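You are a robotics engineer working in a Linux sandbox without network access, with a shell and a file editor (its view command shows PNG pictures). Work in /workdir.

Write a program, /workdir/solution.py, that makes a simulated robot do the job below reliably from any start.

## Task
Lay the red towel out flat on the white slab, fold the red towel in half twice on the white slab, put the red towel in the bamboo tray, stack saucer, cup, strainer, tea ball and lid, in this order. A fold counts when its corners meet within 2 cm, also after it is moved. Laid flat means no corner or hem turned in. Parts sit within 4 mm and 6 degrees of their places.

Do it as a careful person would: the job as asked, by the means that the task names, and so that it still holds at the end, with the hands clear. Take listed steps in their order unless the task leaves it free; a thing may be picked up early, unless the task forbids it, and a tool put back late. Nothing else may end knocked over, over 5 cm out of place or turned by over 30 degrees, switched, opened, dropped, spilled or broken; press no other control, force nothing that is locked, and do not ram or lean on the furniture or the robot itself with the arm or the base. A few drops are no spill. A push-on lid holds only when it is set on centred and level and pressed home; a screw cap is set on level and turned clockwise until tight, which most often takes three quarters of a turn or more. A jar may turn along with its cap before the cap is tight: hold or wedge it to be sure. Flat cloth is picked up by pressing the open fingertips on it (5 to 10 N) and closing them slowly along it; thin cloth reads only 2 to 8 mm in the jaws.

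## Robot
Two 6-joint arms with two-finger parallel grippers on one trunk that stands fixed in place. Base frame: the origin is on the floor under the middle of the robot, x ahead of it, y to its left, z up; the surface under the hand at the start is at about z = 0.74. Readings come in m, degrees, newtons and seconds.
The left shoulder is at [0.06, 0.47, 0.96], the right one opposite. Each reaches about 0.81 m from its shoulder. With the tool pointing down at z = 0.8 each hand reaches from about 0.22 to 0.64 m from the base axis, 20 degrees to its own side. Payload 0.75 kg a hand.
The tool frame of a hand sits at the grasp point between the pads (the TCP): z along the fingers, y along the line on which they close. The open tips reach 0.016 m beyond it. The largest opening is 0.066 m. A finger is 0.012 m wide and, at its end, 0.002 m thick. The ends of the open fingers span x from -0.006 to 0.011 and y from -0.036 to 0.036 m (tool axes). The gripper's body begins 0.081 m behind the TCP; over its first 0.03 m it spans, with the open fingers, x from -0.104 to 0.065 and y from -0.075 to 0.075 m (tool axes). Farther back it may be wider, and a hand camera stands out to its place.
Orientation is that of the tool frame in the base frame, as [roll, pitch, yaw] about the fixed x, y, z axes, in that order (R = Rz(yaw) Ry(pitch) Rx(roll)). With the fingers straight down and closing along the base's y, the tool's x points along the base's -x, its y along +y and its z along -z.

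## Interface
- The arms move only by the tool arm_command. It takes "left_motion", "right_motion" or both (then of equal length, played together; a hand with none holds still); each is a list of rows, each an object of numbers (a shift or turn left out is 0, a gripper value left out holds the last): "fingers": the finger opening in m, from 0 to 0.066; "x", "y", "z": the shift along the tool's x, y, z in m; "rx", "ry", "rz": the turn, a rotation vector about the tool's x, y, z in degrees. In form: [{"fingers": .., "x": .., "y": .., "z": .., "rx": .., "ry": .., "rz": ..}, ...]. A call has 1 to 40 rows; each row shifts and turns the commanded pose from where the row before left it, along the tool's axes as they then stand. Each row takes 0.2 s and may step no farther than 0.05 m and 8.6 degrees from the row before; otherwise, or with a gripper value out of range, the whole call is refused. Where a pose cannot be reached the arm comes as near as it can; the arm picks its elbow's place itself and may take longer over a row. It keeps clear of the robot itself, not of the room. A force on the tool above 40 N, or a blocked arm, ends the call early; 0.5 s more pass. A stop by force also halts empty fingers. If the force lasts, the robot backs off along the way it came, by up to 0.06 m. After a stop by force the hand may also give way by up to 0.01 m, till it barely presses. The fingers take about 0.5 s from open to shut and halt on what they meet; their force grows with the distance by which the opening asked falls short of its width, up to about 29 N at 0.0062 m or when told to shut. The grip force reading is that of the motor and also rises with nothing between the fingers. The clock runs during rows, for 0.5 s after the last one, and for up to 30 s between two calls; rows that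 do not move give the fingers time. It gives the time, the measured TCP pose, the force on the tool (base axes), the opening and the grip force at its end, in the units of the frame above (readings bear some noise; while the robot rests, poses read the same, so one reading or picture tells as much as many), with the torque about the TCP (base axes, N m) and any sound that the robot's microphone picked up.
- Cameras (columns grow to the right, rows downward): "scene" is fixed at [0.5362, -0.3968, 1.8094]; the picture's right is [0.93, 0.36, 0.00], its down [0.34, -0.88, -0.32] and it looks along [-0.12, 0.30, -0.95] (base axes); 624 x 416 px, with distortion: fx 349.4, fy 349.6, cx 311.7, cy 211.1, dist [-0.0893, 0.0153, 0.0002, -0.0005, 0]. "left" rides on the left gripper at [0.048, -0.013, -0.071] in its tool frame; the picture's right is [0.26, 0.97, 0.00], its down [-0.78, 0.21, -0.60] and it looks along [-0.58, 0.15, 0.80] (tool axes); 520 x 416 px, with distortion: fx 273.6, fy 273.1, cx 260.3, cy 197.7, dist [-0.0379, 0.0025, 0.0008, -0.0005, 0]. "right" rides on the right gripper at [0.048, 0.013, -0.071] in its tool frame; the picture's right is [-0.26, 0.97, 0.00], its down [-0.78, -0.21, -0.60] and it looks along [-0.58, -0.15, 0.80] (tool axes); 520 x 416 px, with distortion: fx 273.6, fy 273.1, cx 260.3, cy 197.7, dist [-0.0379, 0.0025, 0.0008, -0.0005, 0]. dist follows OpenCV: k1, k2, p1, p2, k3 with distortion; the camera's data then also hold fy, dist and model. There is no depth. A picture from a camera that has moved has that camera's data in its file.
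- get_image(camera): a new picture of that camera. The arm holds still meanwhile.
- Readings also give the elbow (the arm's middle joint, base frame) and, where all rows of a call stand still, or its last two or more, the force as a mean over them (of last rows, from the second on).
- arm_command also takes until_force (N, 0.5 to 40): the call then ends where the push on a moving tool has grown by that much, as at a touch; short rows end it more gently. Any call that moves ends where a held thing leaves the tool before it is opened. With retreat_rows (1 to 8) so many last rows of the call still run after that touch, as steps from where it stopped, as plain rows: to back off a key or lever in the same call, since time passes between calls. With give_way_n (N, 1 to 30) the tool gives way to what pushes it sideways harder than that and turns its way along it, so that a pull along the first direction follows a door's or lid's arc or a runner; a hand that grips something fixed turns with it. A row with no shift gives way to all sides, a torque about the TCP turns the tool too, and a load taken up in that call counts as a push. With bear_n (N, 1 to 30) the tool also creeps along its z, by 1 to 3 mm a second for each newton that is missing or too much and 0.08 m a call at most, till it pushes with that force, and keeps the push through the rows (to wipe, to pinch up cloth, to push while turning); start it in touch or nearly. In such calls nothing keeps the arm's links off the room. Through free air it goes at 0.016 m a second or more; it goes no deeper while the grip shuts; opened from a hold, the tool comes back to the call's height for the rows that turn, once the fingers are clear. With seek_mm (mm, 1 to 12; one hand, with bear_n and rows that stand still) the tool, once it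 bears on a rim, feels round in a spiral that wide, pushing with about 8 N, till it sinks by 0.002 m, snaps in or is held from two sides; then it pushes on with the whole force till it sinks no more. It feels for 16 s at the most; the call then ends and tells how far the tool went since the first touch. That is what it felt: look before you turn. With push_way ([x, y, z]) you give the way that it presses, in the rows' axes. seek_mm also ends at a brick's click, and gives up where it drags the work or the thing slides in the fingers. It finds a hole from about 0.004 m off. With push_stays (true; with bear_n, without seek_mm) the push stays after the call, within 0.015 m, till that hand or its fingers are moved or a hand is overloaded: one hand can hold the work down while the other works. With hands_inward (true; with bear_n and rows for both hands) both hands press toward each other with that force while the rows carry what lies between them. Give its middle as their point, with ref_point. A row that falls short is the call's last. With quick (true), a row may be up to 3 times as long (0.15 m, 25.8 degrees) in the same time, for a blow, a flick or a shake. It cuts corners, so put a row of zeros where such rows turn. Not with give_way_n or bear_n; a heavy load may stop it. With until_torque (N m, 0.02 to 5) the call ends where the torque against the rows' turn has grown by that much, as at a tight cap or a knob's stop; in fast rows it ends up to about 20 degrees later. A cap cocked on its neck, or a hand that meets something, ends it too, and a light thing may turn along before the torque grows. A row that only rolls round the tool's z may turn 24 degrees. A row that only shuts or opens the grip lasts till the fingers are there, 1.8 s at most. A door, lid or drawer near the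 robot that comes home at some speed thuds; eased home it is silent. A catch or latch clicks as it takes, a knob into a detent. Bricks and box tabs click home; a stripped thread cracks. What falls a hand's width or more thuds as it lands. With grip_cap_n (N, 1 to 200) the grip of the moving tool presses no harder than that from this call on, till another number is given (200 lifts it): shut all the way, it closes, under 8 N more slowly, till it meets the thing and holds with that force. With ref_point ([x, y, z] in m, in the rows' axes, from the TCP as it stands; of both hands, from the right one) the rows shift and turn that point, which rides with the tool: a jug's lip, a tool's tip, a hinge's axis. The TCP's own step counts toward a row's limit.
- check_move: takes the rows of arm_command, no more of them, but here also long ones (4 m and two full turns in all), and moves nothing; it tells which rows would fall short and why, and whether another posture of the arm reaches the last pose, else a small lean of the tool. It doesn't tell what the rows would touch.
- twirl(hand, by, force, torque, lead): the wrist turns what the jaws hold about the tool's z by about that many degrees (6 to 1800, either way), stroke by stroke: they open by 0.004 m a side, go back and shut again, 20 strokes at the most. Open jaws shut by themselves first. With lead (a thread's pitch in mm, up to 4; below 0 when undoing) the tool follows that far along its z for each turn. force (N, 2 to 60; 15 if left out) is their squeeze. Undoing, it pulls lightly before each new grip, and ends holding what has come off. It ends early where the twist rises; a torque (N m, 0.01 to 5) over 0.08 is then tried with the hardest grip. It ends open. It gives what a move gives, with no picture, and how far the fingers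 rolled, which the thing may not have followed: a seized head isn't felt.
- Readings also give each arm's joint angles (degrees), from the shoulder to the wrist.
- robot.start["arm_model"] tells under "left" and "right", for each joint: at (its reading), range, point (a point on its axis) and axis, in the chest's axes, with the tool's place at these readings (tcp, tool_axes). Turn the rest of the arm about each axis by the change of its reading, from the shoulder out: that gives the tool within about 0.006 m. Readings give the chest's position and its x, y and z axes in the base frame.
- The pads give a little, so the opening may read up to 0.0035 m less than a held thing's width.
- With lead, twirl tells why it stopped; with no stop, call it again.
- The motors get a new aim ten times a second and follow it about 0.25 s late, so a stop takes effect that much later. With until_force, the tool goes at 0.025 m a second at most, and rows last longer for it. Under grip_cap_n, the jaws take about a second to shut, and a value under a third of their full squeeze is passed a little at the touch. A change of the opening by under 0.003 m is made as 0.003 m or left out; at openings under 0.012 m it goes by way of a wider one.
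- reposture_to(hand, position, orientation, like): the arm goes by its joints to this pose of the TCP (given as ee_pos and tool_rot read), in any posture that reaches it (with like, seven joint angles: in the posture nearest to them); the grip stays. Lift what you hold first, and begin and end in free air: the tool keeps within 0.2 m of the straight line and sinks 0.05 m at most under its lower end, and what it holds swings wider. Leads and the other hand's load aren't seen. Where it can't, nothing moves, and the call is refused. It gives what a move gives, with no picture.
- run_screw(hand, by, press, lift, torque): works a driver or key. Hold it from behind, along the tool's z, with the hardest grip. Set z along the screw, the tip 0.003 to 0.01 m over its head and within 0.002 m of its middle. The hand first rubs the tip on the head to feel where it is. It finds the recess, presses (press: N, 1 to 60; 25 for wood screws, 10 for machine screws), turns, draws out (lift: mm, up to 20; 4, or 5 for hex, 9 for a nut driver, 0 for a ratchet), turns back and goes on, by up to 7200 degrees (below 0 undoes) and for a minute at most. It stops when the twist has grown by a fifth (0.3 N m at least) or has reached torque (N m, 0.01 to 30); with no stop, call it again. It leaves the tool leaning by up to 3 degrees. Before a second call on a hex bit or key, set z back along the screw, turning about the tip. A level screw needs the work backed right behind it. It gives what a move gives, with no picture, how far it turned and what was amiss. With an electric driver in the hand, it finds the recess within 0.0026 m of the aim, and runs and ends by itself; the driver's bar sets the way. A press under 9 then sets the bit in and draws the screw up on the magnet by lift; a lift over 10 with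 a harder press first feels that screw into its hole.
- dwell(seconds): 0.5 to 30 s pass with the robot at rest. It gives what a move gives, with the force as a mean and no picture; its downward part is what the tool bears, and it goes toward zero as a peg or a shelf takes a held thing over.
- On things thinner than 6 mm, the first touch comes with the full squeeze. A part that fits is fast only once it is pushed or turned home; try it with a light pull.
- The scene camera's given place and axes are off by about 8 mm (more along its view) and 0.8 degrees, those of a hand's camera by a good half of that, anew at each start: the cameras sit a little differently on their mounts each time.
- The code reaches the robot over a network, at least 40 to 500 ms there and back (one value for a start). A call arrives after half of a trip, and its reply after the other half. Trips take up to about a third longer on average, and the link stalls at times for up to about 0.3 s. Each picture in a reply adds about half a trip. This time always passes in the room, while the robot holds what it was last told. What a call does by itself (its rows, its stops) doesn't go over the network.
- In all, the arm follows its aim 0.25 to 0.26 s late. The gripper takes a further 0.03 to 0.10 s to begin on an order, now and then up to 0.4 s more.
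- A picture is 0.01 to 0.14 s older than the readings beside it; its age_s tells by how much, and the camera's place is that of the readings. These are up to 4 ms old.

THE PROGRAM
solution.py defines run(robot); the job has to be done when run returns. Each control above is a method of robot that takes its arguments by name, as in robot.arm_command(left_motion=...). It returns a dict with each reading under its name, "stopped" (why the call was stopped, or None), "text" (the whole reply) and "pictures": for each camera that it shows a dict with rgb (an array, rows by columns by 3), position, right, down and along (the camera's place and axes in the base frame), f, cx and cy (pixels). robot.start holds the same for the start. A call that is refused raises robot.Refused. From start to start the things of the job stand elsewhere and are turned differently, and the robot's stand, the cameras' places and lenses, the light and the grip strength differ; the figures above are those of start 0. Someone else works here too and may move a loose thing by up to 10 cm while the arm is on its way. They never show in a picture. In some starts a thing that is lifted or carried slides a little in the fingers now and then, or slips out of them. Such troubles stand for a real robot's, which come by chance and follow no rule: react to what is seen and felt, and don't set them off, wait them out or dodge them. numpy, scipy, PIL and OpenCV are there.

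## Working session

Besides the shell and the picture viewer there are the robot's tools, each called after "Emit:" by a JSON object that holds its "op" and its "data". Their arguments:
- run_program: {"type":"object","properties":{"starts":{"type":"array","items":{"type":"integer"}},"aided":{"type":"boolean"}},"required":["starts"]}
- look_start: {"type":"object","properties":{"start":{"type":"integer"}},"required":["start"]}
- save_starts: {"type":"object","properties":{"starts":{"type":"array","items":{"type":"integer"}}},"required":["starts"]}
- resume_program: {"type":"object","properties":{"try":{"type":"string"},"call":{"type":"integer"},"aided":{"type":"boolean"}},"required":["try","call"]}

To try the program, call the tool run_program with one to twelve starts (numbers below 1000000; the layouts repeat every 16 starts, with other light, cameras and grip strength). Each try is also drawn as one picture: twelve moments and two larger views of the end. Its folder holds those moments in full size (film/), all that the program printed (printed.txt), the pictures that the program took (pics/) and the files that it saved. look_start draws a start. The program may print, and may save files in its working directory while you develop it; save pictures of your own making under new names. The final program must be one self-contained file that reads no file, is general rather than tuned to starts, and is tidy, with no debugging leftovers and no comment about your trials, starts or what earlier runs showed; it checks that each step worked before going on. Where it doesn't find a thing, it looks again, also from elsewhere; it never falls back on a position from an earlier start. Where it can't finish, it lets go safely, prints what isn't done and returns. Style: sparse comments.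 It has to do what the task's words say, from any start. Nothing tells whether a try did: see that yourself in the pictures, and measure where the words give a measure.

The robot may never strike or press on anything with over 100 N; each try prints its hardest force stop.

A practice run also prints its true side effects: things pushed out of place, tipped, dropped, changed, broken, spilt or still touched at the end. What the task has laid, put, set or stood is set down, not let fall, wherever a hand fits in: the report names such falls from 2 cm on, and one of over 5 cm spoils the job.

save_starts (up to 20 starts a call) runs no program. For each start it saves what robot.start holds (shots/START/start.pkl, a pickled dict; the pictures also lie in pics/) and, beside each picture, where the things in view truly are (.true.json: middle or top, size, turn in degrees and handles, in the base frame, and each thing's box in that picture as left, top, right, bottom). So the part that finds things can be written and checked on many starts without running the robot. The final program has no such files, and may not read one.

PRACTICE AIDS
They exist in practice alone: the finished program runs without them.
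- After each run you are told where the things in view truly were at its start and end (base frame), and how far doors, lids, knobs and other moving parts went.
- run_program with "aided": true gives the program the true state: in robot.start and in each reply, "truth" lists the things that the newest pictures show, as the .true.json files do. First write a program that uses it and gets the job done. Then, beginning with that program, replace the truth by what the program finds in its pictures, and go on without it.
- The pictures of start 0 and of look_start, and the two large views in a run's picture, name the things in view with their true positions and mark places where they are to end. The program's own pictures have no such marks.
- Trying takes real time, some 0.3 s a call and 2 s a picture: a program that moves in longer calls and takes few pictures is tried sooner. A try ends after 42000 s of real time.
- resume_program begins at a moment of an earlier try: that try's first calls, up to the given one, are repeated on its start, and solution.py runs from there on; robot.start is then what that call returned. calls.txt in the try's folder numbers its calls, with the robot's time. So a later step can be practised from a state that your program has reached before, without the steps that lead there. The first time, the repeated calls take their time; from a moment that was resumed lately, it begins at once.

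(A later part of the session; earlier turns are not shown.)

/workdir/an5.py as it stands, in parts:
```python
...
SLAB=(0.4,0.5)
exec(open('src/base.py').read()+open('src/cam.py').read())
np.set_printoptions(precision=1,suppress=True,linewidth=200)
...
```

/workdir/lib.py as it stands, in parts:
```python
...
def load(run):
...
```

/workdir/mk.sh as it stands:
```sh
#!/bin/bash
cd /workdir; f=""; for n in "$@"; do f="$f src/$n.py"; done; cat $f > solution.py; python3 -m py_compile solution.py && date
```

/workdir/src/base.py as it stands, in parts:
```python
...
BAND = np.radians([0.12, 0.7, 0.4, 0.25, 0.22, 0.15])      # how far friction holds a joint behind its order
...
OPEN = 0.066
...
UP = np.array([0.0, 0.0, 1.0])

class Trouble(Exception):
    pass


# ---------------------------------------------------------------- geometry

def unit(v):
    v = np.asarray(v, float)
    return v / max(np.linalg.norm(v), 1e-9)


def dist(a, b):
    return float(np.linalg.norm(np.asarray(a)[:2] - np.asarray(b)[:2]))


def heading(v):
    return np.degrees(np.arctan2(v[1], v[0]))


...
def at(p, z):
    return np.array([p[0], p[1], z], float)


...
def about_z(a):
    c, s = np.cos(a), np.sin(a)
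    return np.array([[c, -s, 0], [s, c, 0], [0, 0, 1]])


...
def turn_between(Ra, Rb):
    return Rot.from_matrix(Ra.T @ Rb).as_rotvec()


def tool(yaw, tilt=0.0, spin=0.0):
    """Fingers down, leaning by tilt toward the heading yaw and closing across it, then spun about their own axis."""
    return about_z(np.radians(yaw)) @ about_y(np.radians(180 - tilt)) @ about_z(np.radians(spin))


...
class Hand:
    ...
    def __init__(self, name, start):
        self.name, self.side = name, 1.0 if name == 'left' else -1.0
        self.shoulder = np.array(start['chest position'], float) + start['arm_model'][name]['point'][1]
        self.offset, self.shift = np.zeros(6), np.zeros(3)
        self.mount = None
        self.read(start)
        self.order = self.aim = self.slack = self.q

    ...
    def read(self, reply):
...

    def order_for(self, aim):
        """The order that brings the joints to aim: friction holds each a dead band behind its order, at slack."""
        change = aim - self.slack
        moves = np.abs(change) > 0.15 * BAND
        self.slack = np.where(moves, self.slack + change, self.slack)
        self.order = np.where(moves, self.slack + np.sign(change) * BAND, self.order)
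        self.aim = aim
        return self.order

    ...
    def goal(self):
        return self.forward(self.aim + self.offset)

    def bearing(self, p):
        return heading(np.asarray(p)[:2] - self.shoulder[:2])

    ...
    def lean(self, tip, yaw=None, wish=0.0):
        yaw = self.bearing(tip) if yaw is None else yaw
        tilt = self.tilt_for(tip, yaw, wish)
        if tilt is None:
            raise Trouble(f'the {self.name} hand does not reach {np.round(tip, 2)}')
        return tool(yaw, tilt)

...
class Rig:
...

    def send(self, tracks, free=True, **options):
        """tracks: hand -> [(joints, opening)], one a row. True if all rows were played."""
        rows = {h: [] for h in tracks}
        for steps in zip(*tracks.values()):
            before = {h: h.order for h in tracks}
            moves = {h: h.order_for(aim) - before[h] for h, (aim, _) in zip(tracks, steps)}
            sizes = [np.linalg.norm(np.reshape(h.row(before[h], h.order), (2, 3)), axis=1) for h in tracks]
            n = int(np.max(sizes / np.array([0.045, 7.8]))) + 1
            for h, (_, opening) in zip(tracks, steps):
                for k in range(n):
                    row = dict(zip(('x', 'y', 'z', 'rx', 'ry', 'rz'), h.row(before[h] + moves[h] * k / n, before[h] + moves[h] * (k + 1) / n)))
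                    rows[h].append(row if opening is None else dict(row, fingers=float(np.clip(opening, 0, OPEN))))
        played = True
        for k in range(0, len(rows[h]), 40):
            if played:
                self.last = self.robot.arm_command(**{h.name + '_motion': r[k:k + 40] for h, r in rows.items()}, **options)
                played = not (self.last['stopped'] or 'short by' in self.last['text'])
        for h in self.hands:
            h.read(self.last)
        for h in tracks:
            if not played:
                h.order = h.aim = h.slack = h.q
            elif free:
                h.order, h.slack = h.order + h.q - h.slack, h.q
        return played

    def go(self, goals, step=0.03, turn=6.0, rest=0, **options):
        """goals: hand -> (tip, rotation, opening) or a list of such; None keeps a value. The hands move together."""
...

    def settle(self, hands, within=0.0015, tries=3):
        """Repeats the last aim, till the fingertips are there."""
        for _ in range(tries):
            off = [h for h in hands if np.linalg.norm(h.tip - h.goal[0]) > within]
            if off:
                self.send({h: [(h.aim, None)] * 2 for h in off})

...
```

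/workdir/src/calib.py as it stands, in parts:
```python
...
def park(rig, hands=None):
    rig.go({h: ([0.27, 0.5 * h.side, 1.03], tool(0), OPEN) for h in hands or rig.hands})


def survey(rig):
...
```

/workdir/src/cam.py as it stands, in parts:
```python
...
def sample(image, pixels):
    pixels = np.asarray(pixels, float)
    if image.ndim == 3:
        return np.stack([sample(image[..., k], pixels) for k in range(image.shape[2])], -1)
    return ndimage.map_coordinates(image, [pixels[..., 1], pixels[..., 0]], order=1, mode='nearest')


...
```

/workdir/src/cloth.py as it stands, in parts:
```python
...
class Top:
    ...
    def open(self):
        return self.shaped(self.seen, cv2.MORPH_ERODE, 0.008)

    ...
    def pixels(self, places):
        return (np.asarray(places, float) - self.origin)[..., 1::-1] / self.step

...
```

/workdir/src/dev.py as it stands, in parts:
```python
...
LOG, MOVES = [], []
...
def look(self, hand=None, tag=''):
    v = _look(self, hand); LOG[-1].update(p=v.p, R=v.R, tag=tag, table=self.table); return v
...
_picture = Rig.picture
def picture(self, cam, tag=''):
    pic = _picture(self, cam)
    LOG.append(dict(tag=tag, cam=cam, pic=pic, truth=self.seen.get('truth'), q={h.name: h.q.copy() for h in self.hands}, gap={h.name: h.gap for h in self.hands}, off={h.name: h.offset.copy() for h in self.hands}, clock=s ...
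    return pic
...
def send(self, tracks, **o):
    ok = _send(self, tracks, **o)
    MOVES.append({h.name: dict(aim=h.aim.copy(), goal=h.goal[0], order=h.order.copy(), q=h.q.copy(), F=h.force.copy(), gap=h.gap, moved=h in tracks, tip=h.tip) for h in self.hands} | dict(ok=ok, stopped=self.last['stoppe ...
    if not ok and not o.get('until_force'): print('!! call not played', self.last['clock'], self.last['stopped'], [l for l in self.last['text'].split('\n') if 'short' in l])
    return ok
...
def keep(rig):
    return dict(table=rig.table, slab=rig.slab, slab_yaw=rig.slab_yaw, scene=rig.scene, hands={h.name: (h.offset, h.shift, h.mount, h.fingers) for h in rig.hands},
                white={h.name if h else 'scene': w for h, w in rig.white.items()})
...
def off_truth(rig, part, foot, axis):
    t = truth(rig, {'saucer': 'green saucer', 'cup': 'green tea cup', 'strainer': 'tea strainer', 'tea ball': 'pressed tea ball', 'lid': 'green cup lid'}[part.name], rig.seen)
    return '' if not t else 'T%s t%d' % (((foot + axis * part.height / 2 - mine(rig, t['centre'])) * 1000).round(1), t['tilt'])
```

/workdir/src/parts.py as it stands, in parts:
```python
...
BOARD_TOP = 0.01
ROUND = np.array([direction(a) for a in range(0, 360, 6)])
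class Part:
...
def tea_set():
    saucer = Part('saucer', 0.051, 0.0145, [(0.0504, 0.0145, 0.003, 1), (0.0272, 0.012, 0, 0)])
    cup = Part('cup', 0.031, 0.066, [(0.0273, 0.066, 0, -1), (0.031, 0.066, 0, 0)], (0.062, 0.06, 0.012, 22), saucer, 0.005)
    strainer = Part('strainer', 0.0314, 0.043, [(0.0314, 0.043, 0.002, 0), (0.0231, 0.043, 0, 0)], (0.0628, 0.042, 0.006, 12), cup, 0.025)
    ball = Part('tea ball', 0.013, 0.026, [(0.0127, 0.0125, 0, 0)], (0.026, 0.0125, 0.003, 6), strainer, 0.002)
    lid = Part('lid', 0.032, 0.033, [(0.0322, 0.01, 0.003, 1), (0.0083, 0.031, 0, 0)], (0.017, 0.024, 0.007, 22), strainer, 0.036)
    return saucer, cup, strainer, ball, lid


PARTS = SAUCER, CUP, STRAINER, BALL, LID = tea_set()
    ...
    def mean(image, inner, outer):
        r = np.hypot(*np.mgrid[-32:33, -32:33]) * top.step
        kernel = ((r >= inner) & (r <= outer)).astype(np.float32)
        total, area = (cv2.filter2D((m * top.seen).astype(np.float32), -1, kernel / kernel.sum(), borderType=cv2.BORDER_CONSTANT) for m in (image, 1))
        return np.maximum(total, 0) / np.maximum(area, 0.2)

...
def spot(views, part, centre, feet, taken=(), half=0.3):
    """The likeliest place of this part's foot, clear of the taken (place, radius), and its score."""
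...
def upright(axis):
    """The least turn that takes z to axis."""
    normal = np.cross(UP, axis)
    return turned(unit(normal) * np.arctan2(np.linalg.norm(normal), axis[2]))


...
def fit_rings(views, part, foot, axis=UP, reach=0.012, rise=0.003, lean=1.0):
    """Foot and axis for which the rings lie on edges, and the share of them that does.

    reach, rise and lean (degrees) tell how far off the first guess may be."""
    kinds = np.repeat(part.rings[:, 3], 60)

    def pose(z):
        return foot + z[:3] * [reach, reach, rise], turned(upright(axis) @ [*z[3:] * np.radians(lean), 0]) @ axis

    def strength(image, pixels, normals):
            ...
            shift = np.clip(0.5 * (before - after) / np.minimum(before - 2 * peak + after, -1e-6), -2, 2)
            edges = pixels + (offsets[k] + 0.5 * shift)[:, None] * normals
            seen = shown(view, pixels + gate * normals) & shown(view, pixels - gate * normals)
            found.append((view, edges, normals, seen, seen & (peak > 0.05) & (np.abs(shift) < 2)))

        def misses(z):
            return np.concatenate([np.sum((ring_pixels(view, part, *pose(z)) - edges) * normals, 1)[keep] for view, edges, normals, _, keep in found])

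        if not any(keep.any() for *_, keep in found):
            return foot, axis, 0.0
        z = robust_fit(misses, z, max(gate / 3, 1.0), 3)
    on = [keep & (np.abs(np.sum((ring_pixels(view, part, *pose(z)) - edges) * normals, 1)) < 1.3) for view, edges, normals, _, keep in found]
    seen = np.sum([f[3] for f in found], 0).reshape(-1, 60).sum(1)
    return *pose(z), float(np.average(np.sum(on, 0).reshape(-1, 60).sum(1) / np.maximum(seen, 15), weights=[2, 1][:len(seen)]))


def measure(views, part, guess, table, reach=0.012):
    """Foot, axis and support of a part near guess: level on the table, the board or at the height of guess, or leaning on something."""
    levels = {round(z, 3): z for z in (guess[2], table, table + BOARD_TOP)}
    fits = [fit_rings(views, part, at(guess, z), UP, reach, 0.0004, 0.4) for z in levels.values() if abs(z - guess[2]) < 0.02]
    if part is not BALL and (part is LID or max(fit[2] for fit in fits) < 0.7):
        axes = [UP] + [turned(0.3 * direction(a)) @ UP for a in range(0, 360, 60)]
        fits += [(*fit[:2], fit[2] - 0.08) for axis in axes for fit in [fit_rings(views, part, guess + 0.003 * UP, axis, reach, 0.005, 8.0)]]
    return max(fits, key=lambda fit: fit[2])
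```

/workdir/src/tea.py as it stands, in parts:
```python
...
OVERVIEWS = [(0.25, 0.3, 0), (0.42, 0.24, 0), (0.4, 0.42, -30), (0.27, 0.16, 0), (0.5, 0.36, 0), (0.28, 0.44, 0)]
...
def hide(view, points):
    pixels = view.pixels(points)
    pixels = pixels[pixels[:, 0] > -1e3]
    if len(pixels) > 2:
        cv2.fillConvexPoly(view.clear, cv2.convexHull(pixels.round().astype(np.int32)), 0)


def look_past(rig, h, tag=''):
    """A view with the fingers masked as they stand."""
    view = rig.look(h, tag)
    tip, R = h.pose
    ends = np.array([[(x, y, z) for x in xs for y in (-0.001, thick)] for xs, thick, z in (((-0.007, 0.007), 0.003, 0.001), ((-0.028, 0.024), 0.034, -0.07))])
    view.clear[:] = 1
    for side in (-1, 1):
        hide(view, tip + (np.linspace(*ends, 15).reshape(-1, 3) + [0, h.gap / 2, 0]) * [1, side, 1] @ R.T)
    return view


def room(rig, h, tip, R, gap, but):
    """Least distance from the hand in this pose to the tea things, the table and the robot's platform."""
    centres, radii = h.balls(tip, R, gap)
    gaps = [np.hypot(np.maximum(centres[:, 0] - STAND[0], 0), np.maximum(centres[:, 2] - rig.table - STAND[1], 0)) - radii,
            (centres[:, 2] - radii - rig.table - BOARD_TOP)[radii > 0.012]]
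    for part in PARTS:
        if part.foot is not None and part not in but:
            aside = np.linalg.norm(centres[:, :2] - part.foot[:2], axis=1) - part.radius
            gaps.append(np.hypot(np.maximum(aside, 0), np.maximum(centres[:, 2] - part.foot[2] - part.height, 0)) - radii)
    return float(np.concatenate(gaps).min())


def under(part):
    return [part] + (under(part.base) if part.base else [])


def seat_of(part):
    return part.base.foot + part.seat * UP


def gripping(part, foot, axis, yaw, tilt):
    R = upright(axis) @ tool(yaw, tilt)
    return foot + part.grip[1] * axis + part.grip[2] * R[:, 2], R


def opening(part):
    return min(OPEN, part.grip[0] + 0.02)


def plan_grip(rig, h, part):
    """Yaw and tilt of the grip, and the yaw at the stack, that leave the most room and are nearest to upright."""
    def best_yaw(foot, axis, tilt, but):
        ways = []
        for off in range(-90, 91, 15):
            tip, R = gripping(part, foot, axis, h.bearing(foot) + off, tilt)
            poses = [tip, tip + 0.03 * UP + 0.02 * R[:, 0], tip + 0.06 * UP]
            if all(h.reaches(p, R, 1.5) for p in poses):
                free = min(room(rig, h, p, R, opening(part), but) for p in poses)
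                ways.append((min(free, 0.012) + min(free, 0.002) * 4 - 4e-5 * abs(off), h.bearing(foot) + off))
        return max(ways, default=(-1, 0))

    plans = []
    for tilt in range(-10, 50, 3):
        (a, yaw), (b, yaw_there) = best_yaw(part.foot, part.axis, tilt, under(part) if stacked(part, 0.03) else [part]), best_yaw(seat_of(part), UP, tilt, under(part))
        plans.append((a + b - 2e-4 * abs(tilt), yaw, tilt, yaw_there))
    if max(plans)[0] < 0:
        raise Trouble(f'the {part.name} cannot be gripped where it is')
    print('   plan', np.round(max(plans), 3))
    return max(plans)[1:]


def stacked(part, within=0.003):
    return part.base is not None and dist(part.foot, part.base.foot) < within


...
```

View /workdir/v/m.png

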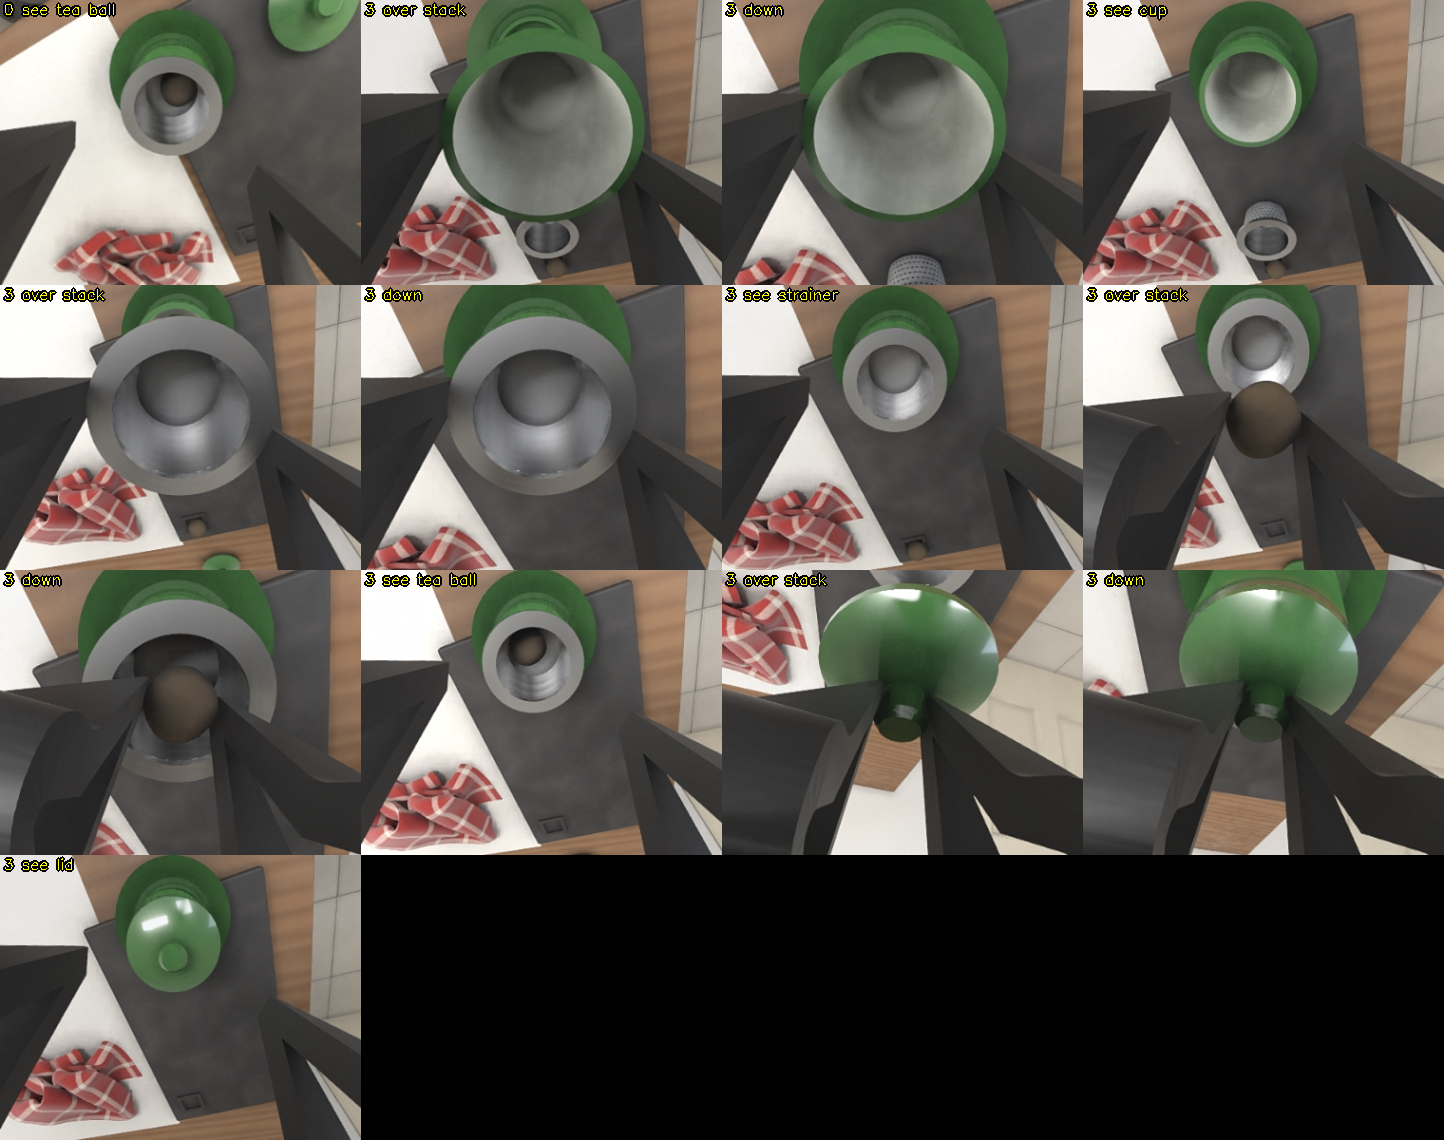

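```bash
cd /workdir && python3 - <<'E'
s=open('src/base.py').read()
s=s.replace('''    def order_for(self, aim):''','''    def order_for(self, aim, gain=1.0):''')
s=s.replace('''        self.slack = np.where(moves, self.slack + change, self.slack)
        self.order = np.where(moves, self.slack + np.sign(change) * BAND, self.order)''','''        self.slack = np.where(moves, self.slack + change, self.slack)
        self.order = np.where(moves, self.slack + np.sign(change) * BAND - (1 - gain) * change, self.order)''')
s=s.replace("def send(self, tracks, free=True, **options):","def send(self, tracks, free=True, gain=1.0, **options):")
s=s.replace("h.order_for(aim) - before[h]","h.order_for(aim, gain) - before[h]")
old=s[s.index("    def settle("):s.index("    def picture(")]
new='''    def settle(self, hands, within=0.0015, tries=3, height=None):
        """Repeats the last aim till the fingertips are there, within that much aside and that height."""
        for _ in range(tries):
            off = [h for h in hands if dist(h.tip, h.goal[0]) > within or abs(h.tip[2] - h.goal[0][2]) > (height or within)]
            if off:
                self.send({h: [(h.aim, None)] * 2 for h in off}, gain=0.5)

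    def fingers(self, hands, opening, **options):
        """Moves only the fingers, and waits till they stand."""
        for _ in range(6):
            before = [h.gap for h in hands]
            self.last = self.robot.arm_command(**{h.name + '_motion': [{'fingers': float(opening)}] for h in hands}, **options)
            for h in self.hands:
                h.read(self.last)
            if all(abs(h.gap - gap) < 0.0004 or abs(h.gap - opening) < 0.001 for h, gap in zip(hands, before)):
                break

'''
s=s.replace(old,new)
s=s.replace("        self.mount = None\n","        self.mount = self.load = None\n")
open('src/base.py','w').write(s)
s=open('src/parts.py').read()
s=s.replace("(0.0322, 0.01, 0.003, 1)","(0.0322, 0.01, 0.003, 0)").replace("cup, 0.025)","cup, 0.0255)").replace("(0.026, 0.0125, 0.003, 6)","(0.026, 0.0125, 0.001, 6)")
s=s.replace("""        if not any(keep.any() for *_, keep in found):
            return foot, axis, 0.0""","""        if sum(f[3][:60].sum() for f in found) < 12:
            return foot, axis, np.nan
        if not any(f[4].any() for f in found):
            return foot, axis, 0.0""")
s=s.replace("""    return *pose(z), float(np.average(np.sum(on, 0).reshape(-1, 60).sum(1) / np.maximum(seen, 15), weights=[2, 1][:len(seen)]))""",
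"""    weights = np.array([3, 1])[:len(seen)]
    return *pose(z), float(np.sum(on, 0).reshape(-1, 60).sum(1) @ weights / (seen @ weights))""")
s=s.replace("and the share of them that does.","and the share of them that does (nan if they are out of sight).")
s=s.replace("max(fit[2] for fit in fits) < 0.7)","not any(fit[2] > 0.7 for fit in fits))").replace("return max(fits, key=lambda fit: fit[2])","return max(fits, key=lambda fit: np.nan_to_num(fit[2]))")
open('src/parts.py','w').write(s)
s=open('src/tea.py').read()
head=s[:s.index("def look_past")]
mid=s[s.index("def room("):s.index("def stacked(")].replace("range(-10, 50, 3)","range(-9, 50, 3)").replace("    print('   plan', np.round(max(plans), 3))\n","")
new=head+'''def look_past(rig, h, tag=''):
    """A view with the fingers masked as they stand, and with them what they hold, which is measured anew."""
    view = rig.look(h, tag)
    tip, R = h.pose
    ends = np.array([[(x, y, z) for x in xs for y in (-0.001, thick)] for xs, thick, z in (((-0.007, 0.007), 0.003, 0.001), ((-0.028, 0.024), 0.034, -0.07))])
    view.clear[:] = 1
    for side in (-1, 1):
        hide(view, tip + (np.linspace(*ends, 15).reshape(-1, 3) + [0, h.gap / 2, 0]) * [1, side, 1] @ R.T)
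    if h.load:
        part, foot, axis = h.load[0], tip + R @ h.load[1], R @ h.load[2]
        fit = fit_rings([view], part, foot, axis, 0.005, 0.002, 3.0)
        if not fit[2] > 0.7:
            fit = max(fit, fit_rings([view], part, foot - 0.003 * UP, axis, 0.01, 0.004, 8.0), key=lambda fit: np.nan_to_num(fit[2]))
        if np.linalg.norm(fit[0] - foot) > 0.0025 or not fit[2] > 0.55: print('   in hand', tag, ((fit[0] - foot) * 1000).round(1), np.degrees(fit[1] - axis).round(1), round(fit[2], 2), h.gap, off_truth(rig, part, *fit[:2]))
        if fit[2] > 0.5:
            foot, axis = fit[0], axis if part is BALL else fit[1]
            h.load = (part, R.T @ (foot - tip), R.T @ axis)
        hide(view, np.concatenate([foot + z * axis + (part.radius + 0.001) * ROUND @ upright(axis).T for z in (0, part.rings[0, 1])]))
    return view


'''+mid+'''def stacked(part, within):
    return part.base is not None and part.base.foot is not None and dist(part.foot, part.base.foot) < within


def seated(part):
    level = part.axis[2] > np.cos(np.radians(4.5))
    return stacked(part, 0.012 if part is BALL else 0.003) and level and abs(part.foot[2] - seat_of(part)[2]) < 0.003


def has(h, part):
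    return -0.0055 < h.gap - part.grip[0] < 0.0025


def move(rig, h, path, **options):
    """Raises Slip if the hand loses its load on the way."""
    for _ in range(2):
        played = rig.go({h: path}, **options)
        if h.load and not has(h, h.load[0]):
            raise Slip
        if played or not h.load:
            break
        path = path[-2:]


def travel(rig, h, tip, R):
    """Up, across over all the tea things, and down."""
    now, R_now = h.goal
    gap, hanging = (None, np.linalg.norm(h.load[1])) if h.load else (OPEN, 0.0)
    height = max([p.foot[2] + p.height for p in PARTS if p.foot is not None] + [rig.table + 0.08]) + hanging + 0.03
    if dist(now, tip) < 0.04 and np.linalg.norm(turn_between(R_now, R)) < 0.3:
        move(rig, h, [(tip, R, gap)], step=0.02, rest=1)
    else:
        move(rig, h, [(at(now, max(now[2], height)), None, gap), (at(tip, max(tip[2], height)), R), (tip, R)], step=0.025, rest=1)


def search(rig, h, parts, views=3):
    """Finds these parts in pictures from above."""
    seen = []
    for x, y, yaw in OVERVIEWS[:views]:
        travel(rig, h, np.array([x, y, rig.table + 0.3]), tool(yaw))
        seen.append(look_past(rig, h, 'over'))
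    feet = [rig.table, rig.table + BOARD_TOP] + [p.foot[2] for p in parts if p.foot is not None and p.foot[2] > rig.table + 0.02]
    for part in parts:
        part.foot, part.axis = None, UP
    for part in sorted(parts, key=[SAUCER, CUP, LID, STRAINER, BALL].index):
        taken = [(p.foot, p.radius) for p in PARTS if p.foot is not None and (len(parts) > 1 or p not in under(part))]
        part.foot, score = spot(seen, part, (0.5, 0.3), feet, taken, 0.34)
        if len(parts) == 1: print('   spot', part.name, part.foot, round(score, 2))


def inspect(rig, h, part, R=None):
    """A close look at the part where it was last seen. Gives the view if it is there, and updates its pose."""
    for _ in range(2):
        inside = part is BALL and stacked(part, 0.02)
        top = part.foot + (STRAINER.height if inside else part.height) * UP
        R = h.lean(top + 0.05 * UP) if R is None else R
        if h.load:
            tip = top + R @ [0.025, 0.08, -0.12]
        else:
            tip = top + R @ ([0.03, 0, -0.12] if part is SAUCER else [0, 0, -0.085] if inside else [0.012, 0, -0.07])
        travel(rig, h, at(tip, max(tip[2], rig.table + 0.18 * bool(h.load))), R)
        view = look_past(rig, h, 'see ' + part.name)
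        foot, axis, support = measure([view], part, part.foot, rig.table)
        if not support > 0.75 or stacked(part, 0.02): print('   see', part.name, foot, 'tilt %.0f support %.2f' % (np.degrees(np.arccos(axis[2])), support), off_truth(rig, part, foot, axis))
        r, _, b = sample(view.rgb.astype(np.float32), view.pixels(foot + part.height / 2 * UP + 0.004 * ROUND)).mean(0) / view.white
        if support > 0.6 or (inside and support > 0.35 and r > 1.2 * b):
            part.foot, part.axis = foot, axis
            return view
        guess = spot([view], part, part.foot, (rig.table, rig.table + BOARD_TOP, part.foot[2]), (), 0.15)[0]
        if guess is None or dist(guess, part.foot) < 0.005:
            return None
        part.foot, part.axis = guess, UP


def locate(rig, h, part, R=None):
    for views in (0, 3, 6):
        if views:
            search(rig, h, [part], views)
        view = part.foot is not None and inspect(rig, h, part, R)
        if view:
            return view
    raise Trouble(f'the {part.name} was not found')


def pick(rig, h, part):
    """Grips and lifts the part, and gives the yaw for the hand at the stack; None if it has to be tried again."""
    yaw, tilt, yaw_there = plan_grip(rig, h, part)
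    tip, R = gripping(part, part.foot, part.axis, yaw, tilt)
    wide = part.grip[0] > 0.05
    back = 0.02 * wide * unit(R[:, 0] - R[:, 0] @ part.axis * part.axis)
    travel(rig, h, tip + back + (part.height - part.grip[1] + part.grip[2] + 0.02) * part.axis, R)
    foot, _, support = fit_rings([look_past(rig, h, 'above')], part, part.foot, part.axis, 0.006, 0.0004, 0.4)
    if not support > 0.5:
        print('   above', ((foot - part.foot) * 1000).round(1), round(support, 2))
        return None
    tip = gripping(part, foot, part.axis, yaw, tilt)[0]
    rig.go({h: [(None, None, opening(part)), (tip + back, R)]}, step=0.008)
    if wide:
        rig.settle([h], 0.001, 4, 0.002)
        rig.go({h: (tip, R)}, step=0.006)
    rig.settle([h], 0.0015, 5, 0.001 if part is BALL else 0.002)
    e = h.tip - tip
    rig.fingers([h], 0, grip_cap_n=part.grip[3])
    print('   at grip', (e * 1000).round(1), 'tilt', tilt, 'gap', h.gap, rig.last[h.name + '_grip_force'])
    if not has(h, part):
        rig.fingers([h], opening(part))
        rig.go({h: (h.goal[0] + 0.05 * UP,)}, step=0.012)
        return None
    tip, R = h.pose
    h.load = (part, R.T @ (foot - tip) * [1, 0, 1], R.T @ part.axis)
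    move(rig, h, [(h.goal[0] + 0.03 * UP,)], step=0.01)
    part.foot = None
    return yaw_there


def holding(h, target, yaw):
    """The pose that holds the load level with its foot at target."""
    level = upright(h.goal[1] @ h.load[2]).T @ h.goal[1]
    R = about_z(np.radians(yaw + 90 - heading(level[:, 1]))) @ level
    return target - R @ h.load[1], R


def place(rig, h, yaw):
    """Lets the held part go just over its seat."""
    part = h.load[0]
    base, mouth = part.base, part.base.height - part.seat
    for _ in range(4):
        known = base.foot
        view = locate(rig, h, base, holding(h, known, yaw)[1])
        if base is not SAUCER:
            SAUCER.foot = SAUCER.foot + at(base.foot - known, 0)
        if dist(base.foot, known) > 0.03:
            yaw = h.bearing(base.foot)
        travel(rig, h, *holding(h, seat_of(part) + (mouth + 0.012) * UP, yaw))
        foot, _, support = fit_rings([look_past(rig, h, 'low')], SAUCER, SAUCER.foot, UP, 0.004, 0.0004, 0.4)
        print('   low', ((foot - SAUCER.foot) * 1000).round(1), round(support, 2), 'base moved', ((base.foot - known) * 1000).round(1))
        if not support < 0.3:
            break
        move(rig, h, [(h.goal[0] + 0.04 * UP,)])
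    move(rig, h, [holding(h, seat_of(part) + (mouth + 0.004) * UP, yaw)], step=0.006)
    rig.settle([h], 0.001, 5, 0.002)
    tip, R = holding(h, seat_of(part) + 0.003 * UP, yaw)
    rim = base.foot[2] + base.height
    tip[2] = {BALL: rim - 0.01, STRAINER: rim + 0.002 + 0.006 * abs(R[2, 0])}.get(part, tip[2])
    move(rig, h, [(tip, R)], step=0.006)
    rig.settle([h], 0.0008 if part is CUP else 0.0012, 8, 0.002)
    e = h.tip - holding(h, seat_of(part), yaw)[0]
    look_past(rig, h, 'down')
    print('   down', (e * 1000).round(1), ((h.tip - holding(h, seat_of(part), yaw)[0]) * 1000).round(1), h.force)
    rig.fingers([h], min(OPEN, part.grip[0] + (0.003 if part is BALL else 0.012)))
    h.load, part.foot, part.axis = None, seat_of(part), UP
    rig.go({h: (tip + 0.04 * UP,)}, step=0.008)


def stack(rig):
    h = rig.left
    search(rig, h, PARTS)
    locate(rig, h, SAUCER)
    for part in PARTS[1:]:
        print(part.name, rig.last['clock'])
        for _ in range(6):
            view = locate(rig, h, part)
            if part is CUP and stacked(CUP, 0.02):
                foot, _, support = fit_rings([view], SAUCER, SAUCER.foot, UP, 0.005, 0.0004, 0.4)
                SAUCER.foot = foot if support > 0.5 else SAUCER.foot
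            if seated(part):
                break
            try:
                yaw = pick(rig, h, part)
                if yaw is not None:
                    place(rig, h, yaw)
            except Slip:
                print('   SLIP', h.gap, h.tip)
                h.load, part.foot = None, None
        else:
            raise Trouble(f'the {part.name} is not in its place')
'''
open('src/tea.py','w').write(new)
s=open('src/base.py').read()
s=s.replace("class Trouble(Exception):\n    pass\n","class Trouble(Exception):\n    pass\n\n\nclass Slip(Exception):\n    pass\n")
open('src/base.py','w').write(s)
E
cat >> src/dev.py <<'E'
def tea_report(rig):
    T = {t['name']: t for d in LOG for t in d['truth'] or []}
    c = [np.array(T[n]['centre']) for n in ('green saucer', 'green tea cup', 'tea strainer', 'pressed tea ball', 'green cup lid')]
    print('TEA', [('%.1f' % (dist(c[a], c[b]) * 1000), '%.0f' % ((c[a][2] - c[b][2]) * 1000)) for a, b in ((1, 0), (2, 1), (3, 2), (4, 2))], rig.last['clock'])
import builtins, io
_out = open('mine.txt', 'w')
def print(*a, **k):
    builtins.print(*a, **k, file=_out); _out.flush()
    if str(a[0]).startswith(('TEA', 'TROUBLE', 'RESULT')): builtins.print(*a, **k)
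E
cat > src/e35.py <<'E'

def job(rig):
    survey(rig); park(rig, [rig.right])
    stack(rig); park(rig); rig.look(None, 'end'); tea_report(rig)
E
./mk.sh base cam calib cloth dev parts tea e35
```

```text
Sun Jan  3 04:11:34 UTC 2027
```

Emit:
{"op": "run_program", "data": {"starts": [5,7,9,10,14,8], "aided": true}}

```text
start 5: the program ran to its end; ended at 185 s after 118 calls; force stops 0; side effects: none; picture: runs/065_start5/film.png
truly, at the start (base frame, m): red towel middle [0.585, 0.047, 0.761], its own corners [[0.565, 0.155, 0.741], [0.541, 0.019, 0.742], [0.63, -0.052, 0.741], [0.652, 0.103, 0.741]], 20% lying open; white slab top [0.498, -0.02, 0.74], turned -90.0 degrees; towel tray top [0.433, -0.326, 0.746], turned -94.0 degrees; green saucer middle [0.365, 0.244, 0.757], turned 48.0 degrees; green tea cup middle [0.52, 0.365, 0.783], turned -104.0 degrees; tea strainer middle [0.504, 0.241, 0.771], turned 36.0 degrees; pressed tea ball middle [0.596, 0.276, 0.762], turned -91.0 degrees; green cup lid middle [0.645, 0.346, 0.763], turned -104.0 degrees; tea board middle [0.484, 0.323, 0.747], turned -90.0 degrees; bamboo tray middle [0.433, -0.326, 0.751], turned -94.0 degrees
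truly, at the end (base frame, m): red towel middle [0.585, 0.047, 0.761], its own corners [[0.565, 0.155, 0.741], [0.541, 0.019, 0.742], [0.63, -0.052, 0.741], [0.652, 0.103, 0.741]], 20% lying open; white slab top [0.498, -0.02, 0.74], turned -90.0 degrees; towel tray top [0.433, -0.326, 0.746], turned -94.0 degrees; green saucer middle [0.365, 0.244, 0.757], turned 48.0 degrees; green tea cup middle [0.367, 0.243, 0.788], turned -128.0 degrees; tea strainer middle [0.368, 0.242, 0.802], turned 26.0 degrees; green cup lid middle [0.368, 0.241, 0.833], turned -134.0 degrees; bamboo tray middle [0.433, -0.326, 0.751], turned -94.0 degrees; tea board middle [0.484, 0.323, 0.747], turned -90.0 degrees
TEA [('2.2', '31'), ('1.4', '14'), ('7.2', '-7'), ('1.0', '31')] 184.5

start 7: the program ran to its end; ended at 277 s after 209 calls; force stops 0; side effects: none; picture: runs/065_start7/film.png
truly, at the start (base frame, m): red towel middle [0.567, 0.102, 0.761], its own corners [[0.609, 0.216, 0.742], [0.519, 0.11, 0.741], [0.555, -0.01, 0.741], [0.668, 0.121, 0.741]], 25% lying open; white slab top [0.448, 0.03, 0.74], turned -90.0 degrees; towel tray top [0.386, -0.348, 0.746], turned -88.0 degrees; green saucer middle [0.681, 0.282, 0.747], turned -93.0 degrees; green tea cup middle [0.311, 0.442, 0.783], turned 166.0 degrees; tea strainer middle [0.433, 0.316, 0.771], turned 85.0 degrees; pressed tea ball middle [0.51, 0.318, 0.762], turned -92.0 degrees; green cup lid middle [0.565, 0.407, 0.762], turned -7.0 degrees; tea board middle [0.399, 0.367, 0.747], turned -91.0 degrees; bamboo tray middle [0.386, -0.348, 0.751], turned -88.0 degrees
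truly, at the end (base frame, m): red towel middle [0.567, 0.102, 0.761], its own corners [[0.609, 0.216, 0.742], [0.519, 0.11, 0.741], [0.555, -0.01, 0.741], [0.668, 0.121, 0.741]], 25% lying open; white slab top [0.448, 0.03, 0.74], turned -90.0 degrees; towel tray top [0.386, -0.348, 0.746], turned -88.0 degrees; green saucer middle [0.681, 0.283, 0.747], turned -93.0 degrees; green tea cup middle [0.679, 0.283, 0.778], turned 123.0 degrees; tea strainer middle [0.677, 0.284, 0.792], turned 93.0 degrees; green cup lid middle [0.677, 0.284, 0.823], turned -21.0 degrees; tea board middle [0.399, 0.367, 0.747], turned -91.0 degrees; bamboo tray middle [0.386, -0.348, 0.751], turned -88.0 degrees
TEA [('2.0', '31'), ('2.2', '14'), ('3.2', '-7'), ('0.0', '31')] 276.9

start 9: the program ran to its end; ended at 171 s after 124 calls; force stops 0; side effects: none; picture: runs/065_start9/film.png
truly, at the start (base frame, m): red towel middle [0.563, 0.052, 0.76], its own corners [[0.603, 0.163, 0.741], [0.512, 0.047, 0.741], [0.54, -0.07, 0.741], [0.663, 0.089, 0.741]], 22% lying open; white slab top [0.448, -0.02, 0.74], turned -90.0 degrees; towel tray top [0.435, -0.298, 0.746], turned -84.0 degrees; green saucer middle [0.303, 0.278, 0.757], turned -137.0 degrees; green tea cup middle [0.668, 0.216, 0.773], turned -141.0 degrees; tea strainer middle [0.464, 0.261, 0.771], turned 169.0 degrees; pressed tea ball middle [0.53, 0.27, 0.762], turned -87.0 degrees; green cup lid middle [0.551, 0.357, 0.766], turned -88.0 degrees; bamboo tray middle [0.435, -0.298, 0.751], turned -84.0 degrees
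truly, at the end (base frame, m): red towel middle [0.563, 0.052, 0.76], its own corners [[0.603, 0.163, 0.741], [0.512, 0.047, 0.741], [0.54, -0.07, 0.741], [0.663, 0.089, 0.741]], 22% lying open; white slab top [0.448, -0.02, 0.74], turned -90.0 degrees; towel tray top [0.435, -0.298, 0.746], turned -84.0 degrees; green saucer middle [0.303, 0.278, 0.757], turned -137.0 degrees; green tea cup middle [0.304, 0.28, 0.788], turned -127.0 degrees; tea strainer middle [0.304, 0.281, 0.802], turned 159.0 degrees; pressed tea ball middle [0.307, 0.281, 0.795], turned -103.0 degrees; green cup lid middle [0.551, 0.357, 0.766], turned -88.0 degrees; tea board middle [0.415, 0.309, 0.747], turned -86.0 degrees; bamboo tray middle [0.435, -0.298, 0.751], turned -84.0 degrees
TROUBLE the tea ball was not found

start 10: the program ran to its end; ended at 153 s after 111 calls; force stops 1, the hardest at 40 N; side effects: tea cup is still touched; tea strainer is still touched; picture: runs/065_start10/film.png
truly, at the start (base frame, m): red towel middle [0.554, 0.105, 0.76], its own corners [[0.548, 0.225, 0.74], [0.489, 0.09, 0.741], [0.607, 0.009, 0.741], [0.583, 0.228, 0.741]], 27% lying open; white slab top [0.448, -0.02, 0.74], turned -90.0 degrees; towel tray top [0.421, -0.305, 0.746], turned -81.0 degrees; green saucer middle [0.315, 0.262, 0.758], turned -87.0 degrees; green tea cup middle [0.4, 0.342, 0.783], turned -87.0 degrees; tea strainer middle [0.49, 0.325, 0.772], turned -34.0 degrees; pressed tea ball middle [0.52, 0.254, 0.763], turned -97.0 degrees; green cup lid middle [0.747, 0.298, 0.756], turned -51.0 degrees; tea board middle [0.405, 0.295, 0.748], turned -87.0 degrees; bamboo tray middle [0.421, -0.305, 0.751], turned -81.0 degrees
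truly, at the end (base frame, m): red towel middle [0.554, 0.105, 0.76], its own corners [[0.548, 0.225, 0.74], [0.489, 0.089, 0.741], [0.607, 0.009, 0.741], [0.583, 0.228, 0.741]], 27% lying open; white slab top [0.448, -0.02, 0.74], turned -90.0 degrees; towel tray top [0.421, -0.305, 0.746], turned -81.0 degrees; green saucer middle [0.315, 0.262, 0.757], turned -87.0 degrees; green tea cup middle [0.299, 0.314, 0.898], turned -105.0 degrees; tea strainer middle [0.3, 0.313, 0.913], turned -54.0 degrees; pressed tea ball middle [0.519, 0.254, 0.763], turned -100.0 degrees; green cup lid middle [0.747, 0.298, 0.756], turned -51.0 degrees; tea board middle [0.405, 0.295, 0.748], turned -87.0 degrees; bamboo tray middle [0.421, -0.305, 0.751], turned -81.0 degrees
TROUBLE the cup was not found

start 14: the program ran to its end; ended at 158 s after 115 calls; force stops 0; side effects: none; picture: runs/065_start14/film.png
truly, at the start (base frame, m): red towel middle [0.556, 0.089, 0.761], its own corners [[0.548, 0.211, 0.742], [0.506, 0.069, 0.741], [0.584, -0.026, 0.741], [0.62, 0.194, 0.741]], 25% lying open; white slab top [0.448, -0.02, 0.74], turned -90.0 degrees; towel tray top [0.449, -0.399, 0.746], turned -77.0 degrees; green saucer middle [0.31, 0.285, 0.757], turned -88.0 degrees; green tea cup middle [0.424, 0.307, 0.783], turned -13.0 degrees; tea strainer middle [0.705, 0.229, 0.761], turned 41.0 degrees; pressed tea ball middle [0.515, 0.273, 0.762], turned -89.0 degrees; green cup lid middle [0.534, 0.367, 0.766], turned 127.0 degrees; tea board middle [0.401, 0.316, 0.747], turned -88.0 degrees; bamboo tray middle [0.449, -0.399, 0.751], turned -77.0 degrees
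truly, at the end (base frame, m): red towel middle [0.556, 0.089, 0.761], its own corners [[0.548, 0.211, 0.742], [0.506, 0.069, 0.741], [0.584, -0.026, 0.741], [0.62, 0.194, 0.741]], 25% lying open; white slab top [0.448, -0.02, 0.74], turned -90.0 degrees; towel tray top [0.449, -0.399, 0.746], turned -77.0 degrees; green saucer middle [0.31, 0.285, 0.757], turned -88.0 degrees; green tea cup middle [0.312, 0.286, 0.788], turned -23.0 degrees; green cup lid middle [0.31, 0.287, 0.833], turned 100.0 degrees; bamboo tray middle [0.449, -0.399, 0.751], turned -77.0 degrees; tea board middle [0.401, 0.316, 0.747], turned -88.0 degrees
TEA [('2.2', '31'), ('2.0', '14'), ('5.0', '-7'), ('1.0', '31')] 157.9

start 8: the program ran to its end; ended at 267 s after 184 calls; force stops 0; side effects: tea cup is still touched; tea strainer is still touched; picture: runs/065_start8/film.png
truly, at the start (base frame, m): red towel middle [0.578, 0.054, 0.761], its own corners [[0.61, 0.162, 0.741], [0.527, 0.043, 0.741], [0.551, -0.066, 0.741], [0.642, 0.112, 0.741]], 19% lying open; white slab top [0.498, -0.07, 0.74], turned -90.0 degrees; towel tray top [0.457, -0.425, 0.746], turned -86.0 degrees; green saucer middle [0.426, 0.22, 0.757], turned -86.0 degrees; green tea cup middle [0.51, 0.302, 0.783], turned -86.0 degrees; tea strainer middle [0.544, 0.209, 0.771], turned -86.0 degrees; pressed tea ball middle [0.631, 0.216, 0.762], turned -87.0 degrees; green cup lid middle [0.612, 0.305, 0.766], turned -86.0 degrees; tea board middle [0.515, 0.255, 0.747], turned -86.0 degrees
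truly, at the end (base frame, m): red towel middle [0.578, 0.054, 0.761], its own corners [[0.61, 0.162, 0.741], [0.527, 0.043, 0.741], [0.551, -0.066, 0.741], [0.642, 0.112, 0.741]], 19% lying open; white slab top [0.498, -0.07, 0.74], turned -90.0 degrees; towel tray top [0.457, -0.425, 0.746], turned -86.0 degrees; green saucer middle [0.425, 0.217, 0.757], turned -85.0 degrees; green tea cup middle [0.386, 0.297, 0.899], turned -88.0 degrees; tea strainer middle [0.386, 0.297, 0.913], turned -82.0 degrees; pressed tea ball middle [0.63, 0.216, 0.762], turned -87.0 degrees; green cup lid middle [0.611, 0.305, 0.766], turned -85.0 degrees; tea board middle [0.515, 0.255, 0.747], turned -85.0 degrees; bamboo tray middle [0.457, -0.425, 0.751], turned -86.0 degrees
TROUBLE the cup was not found
```

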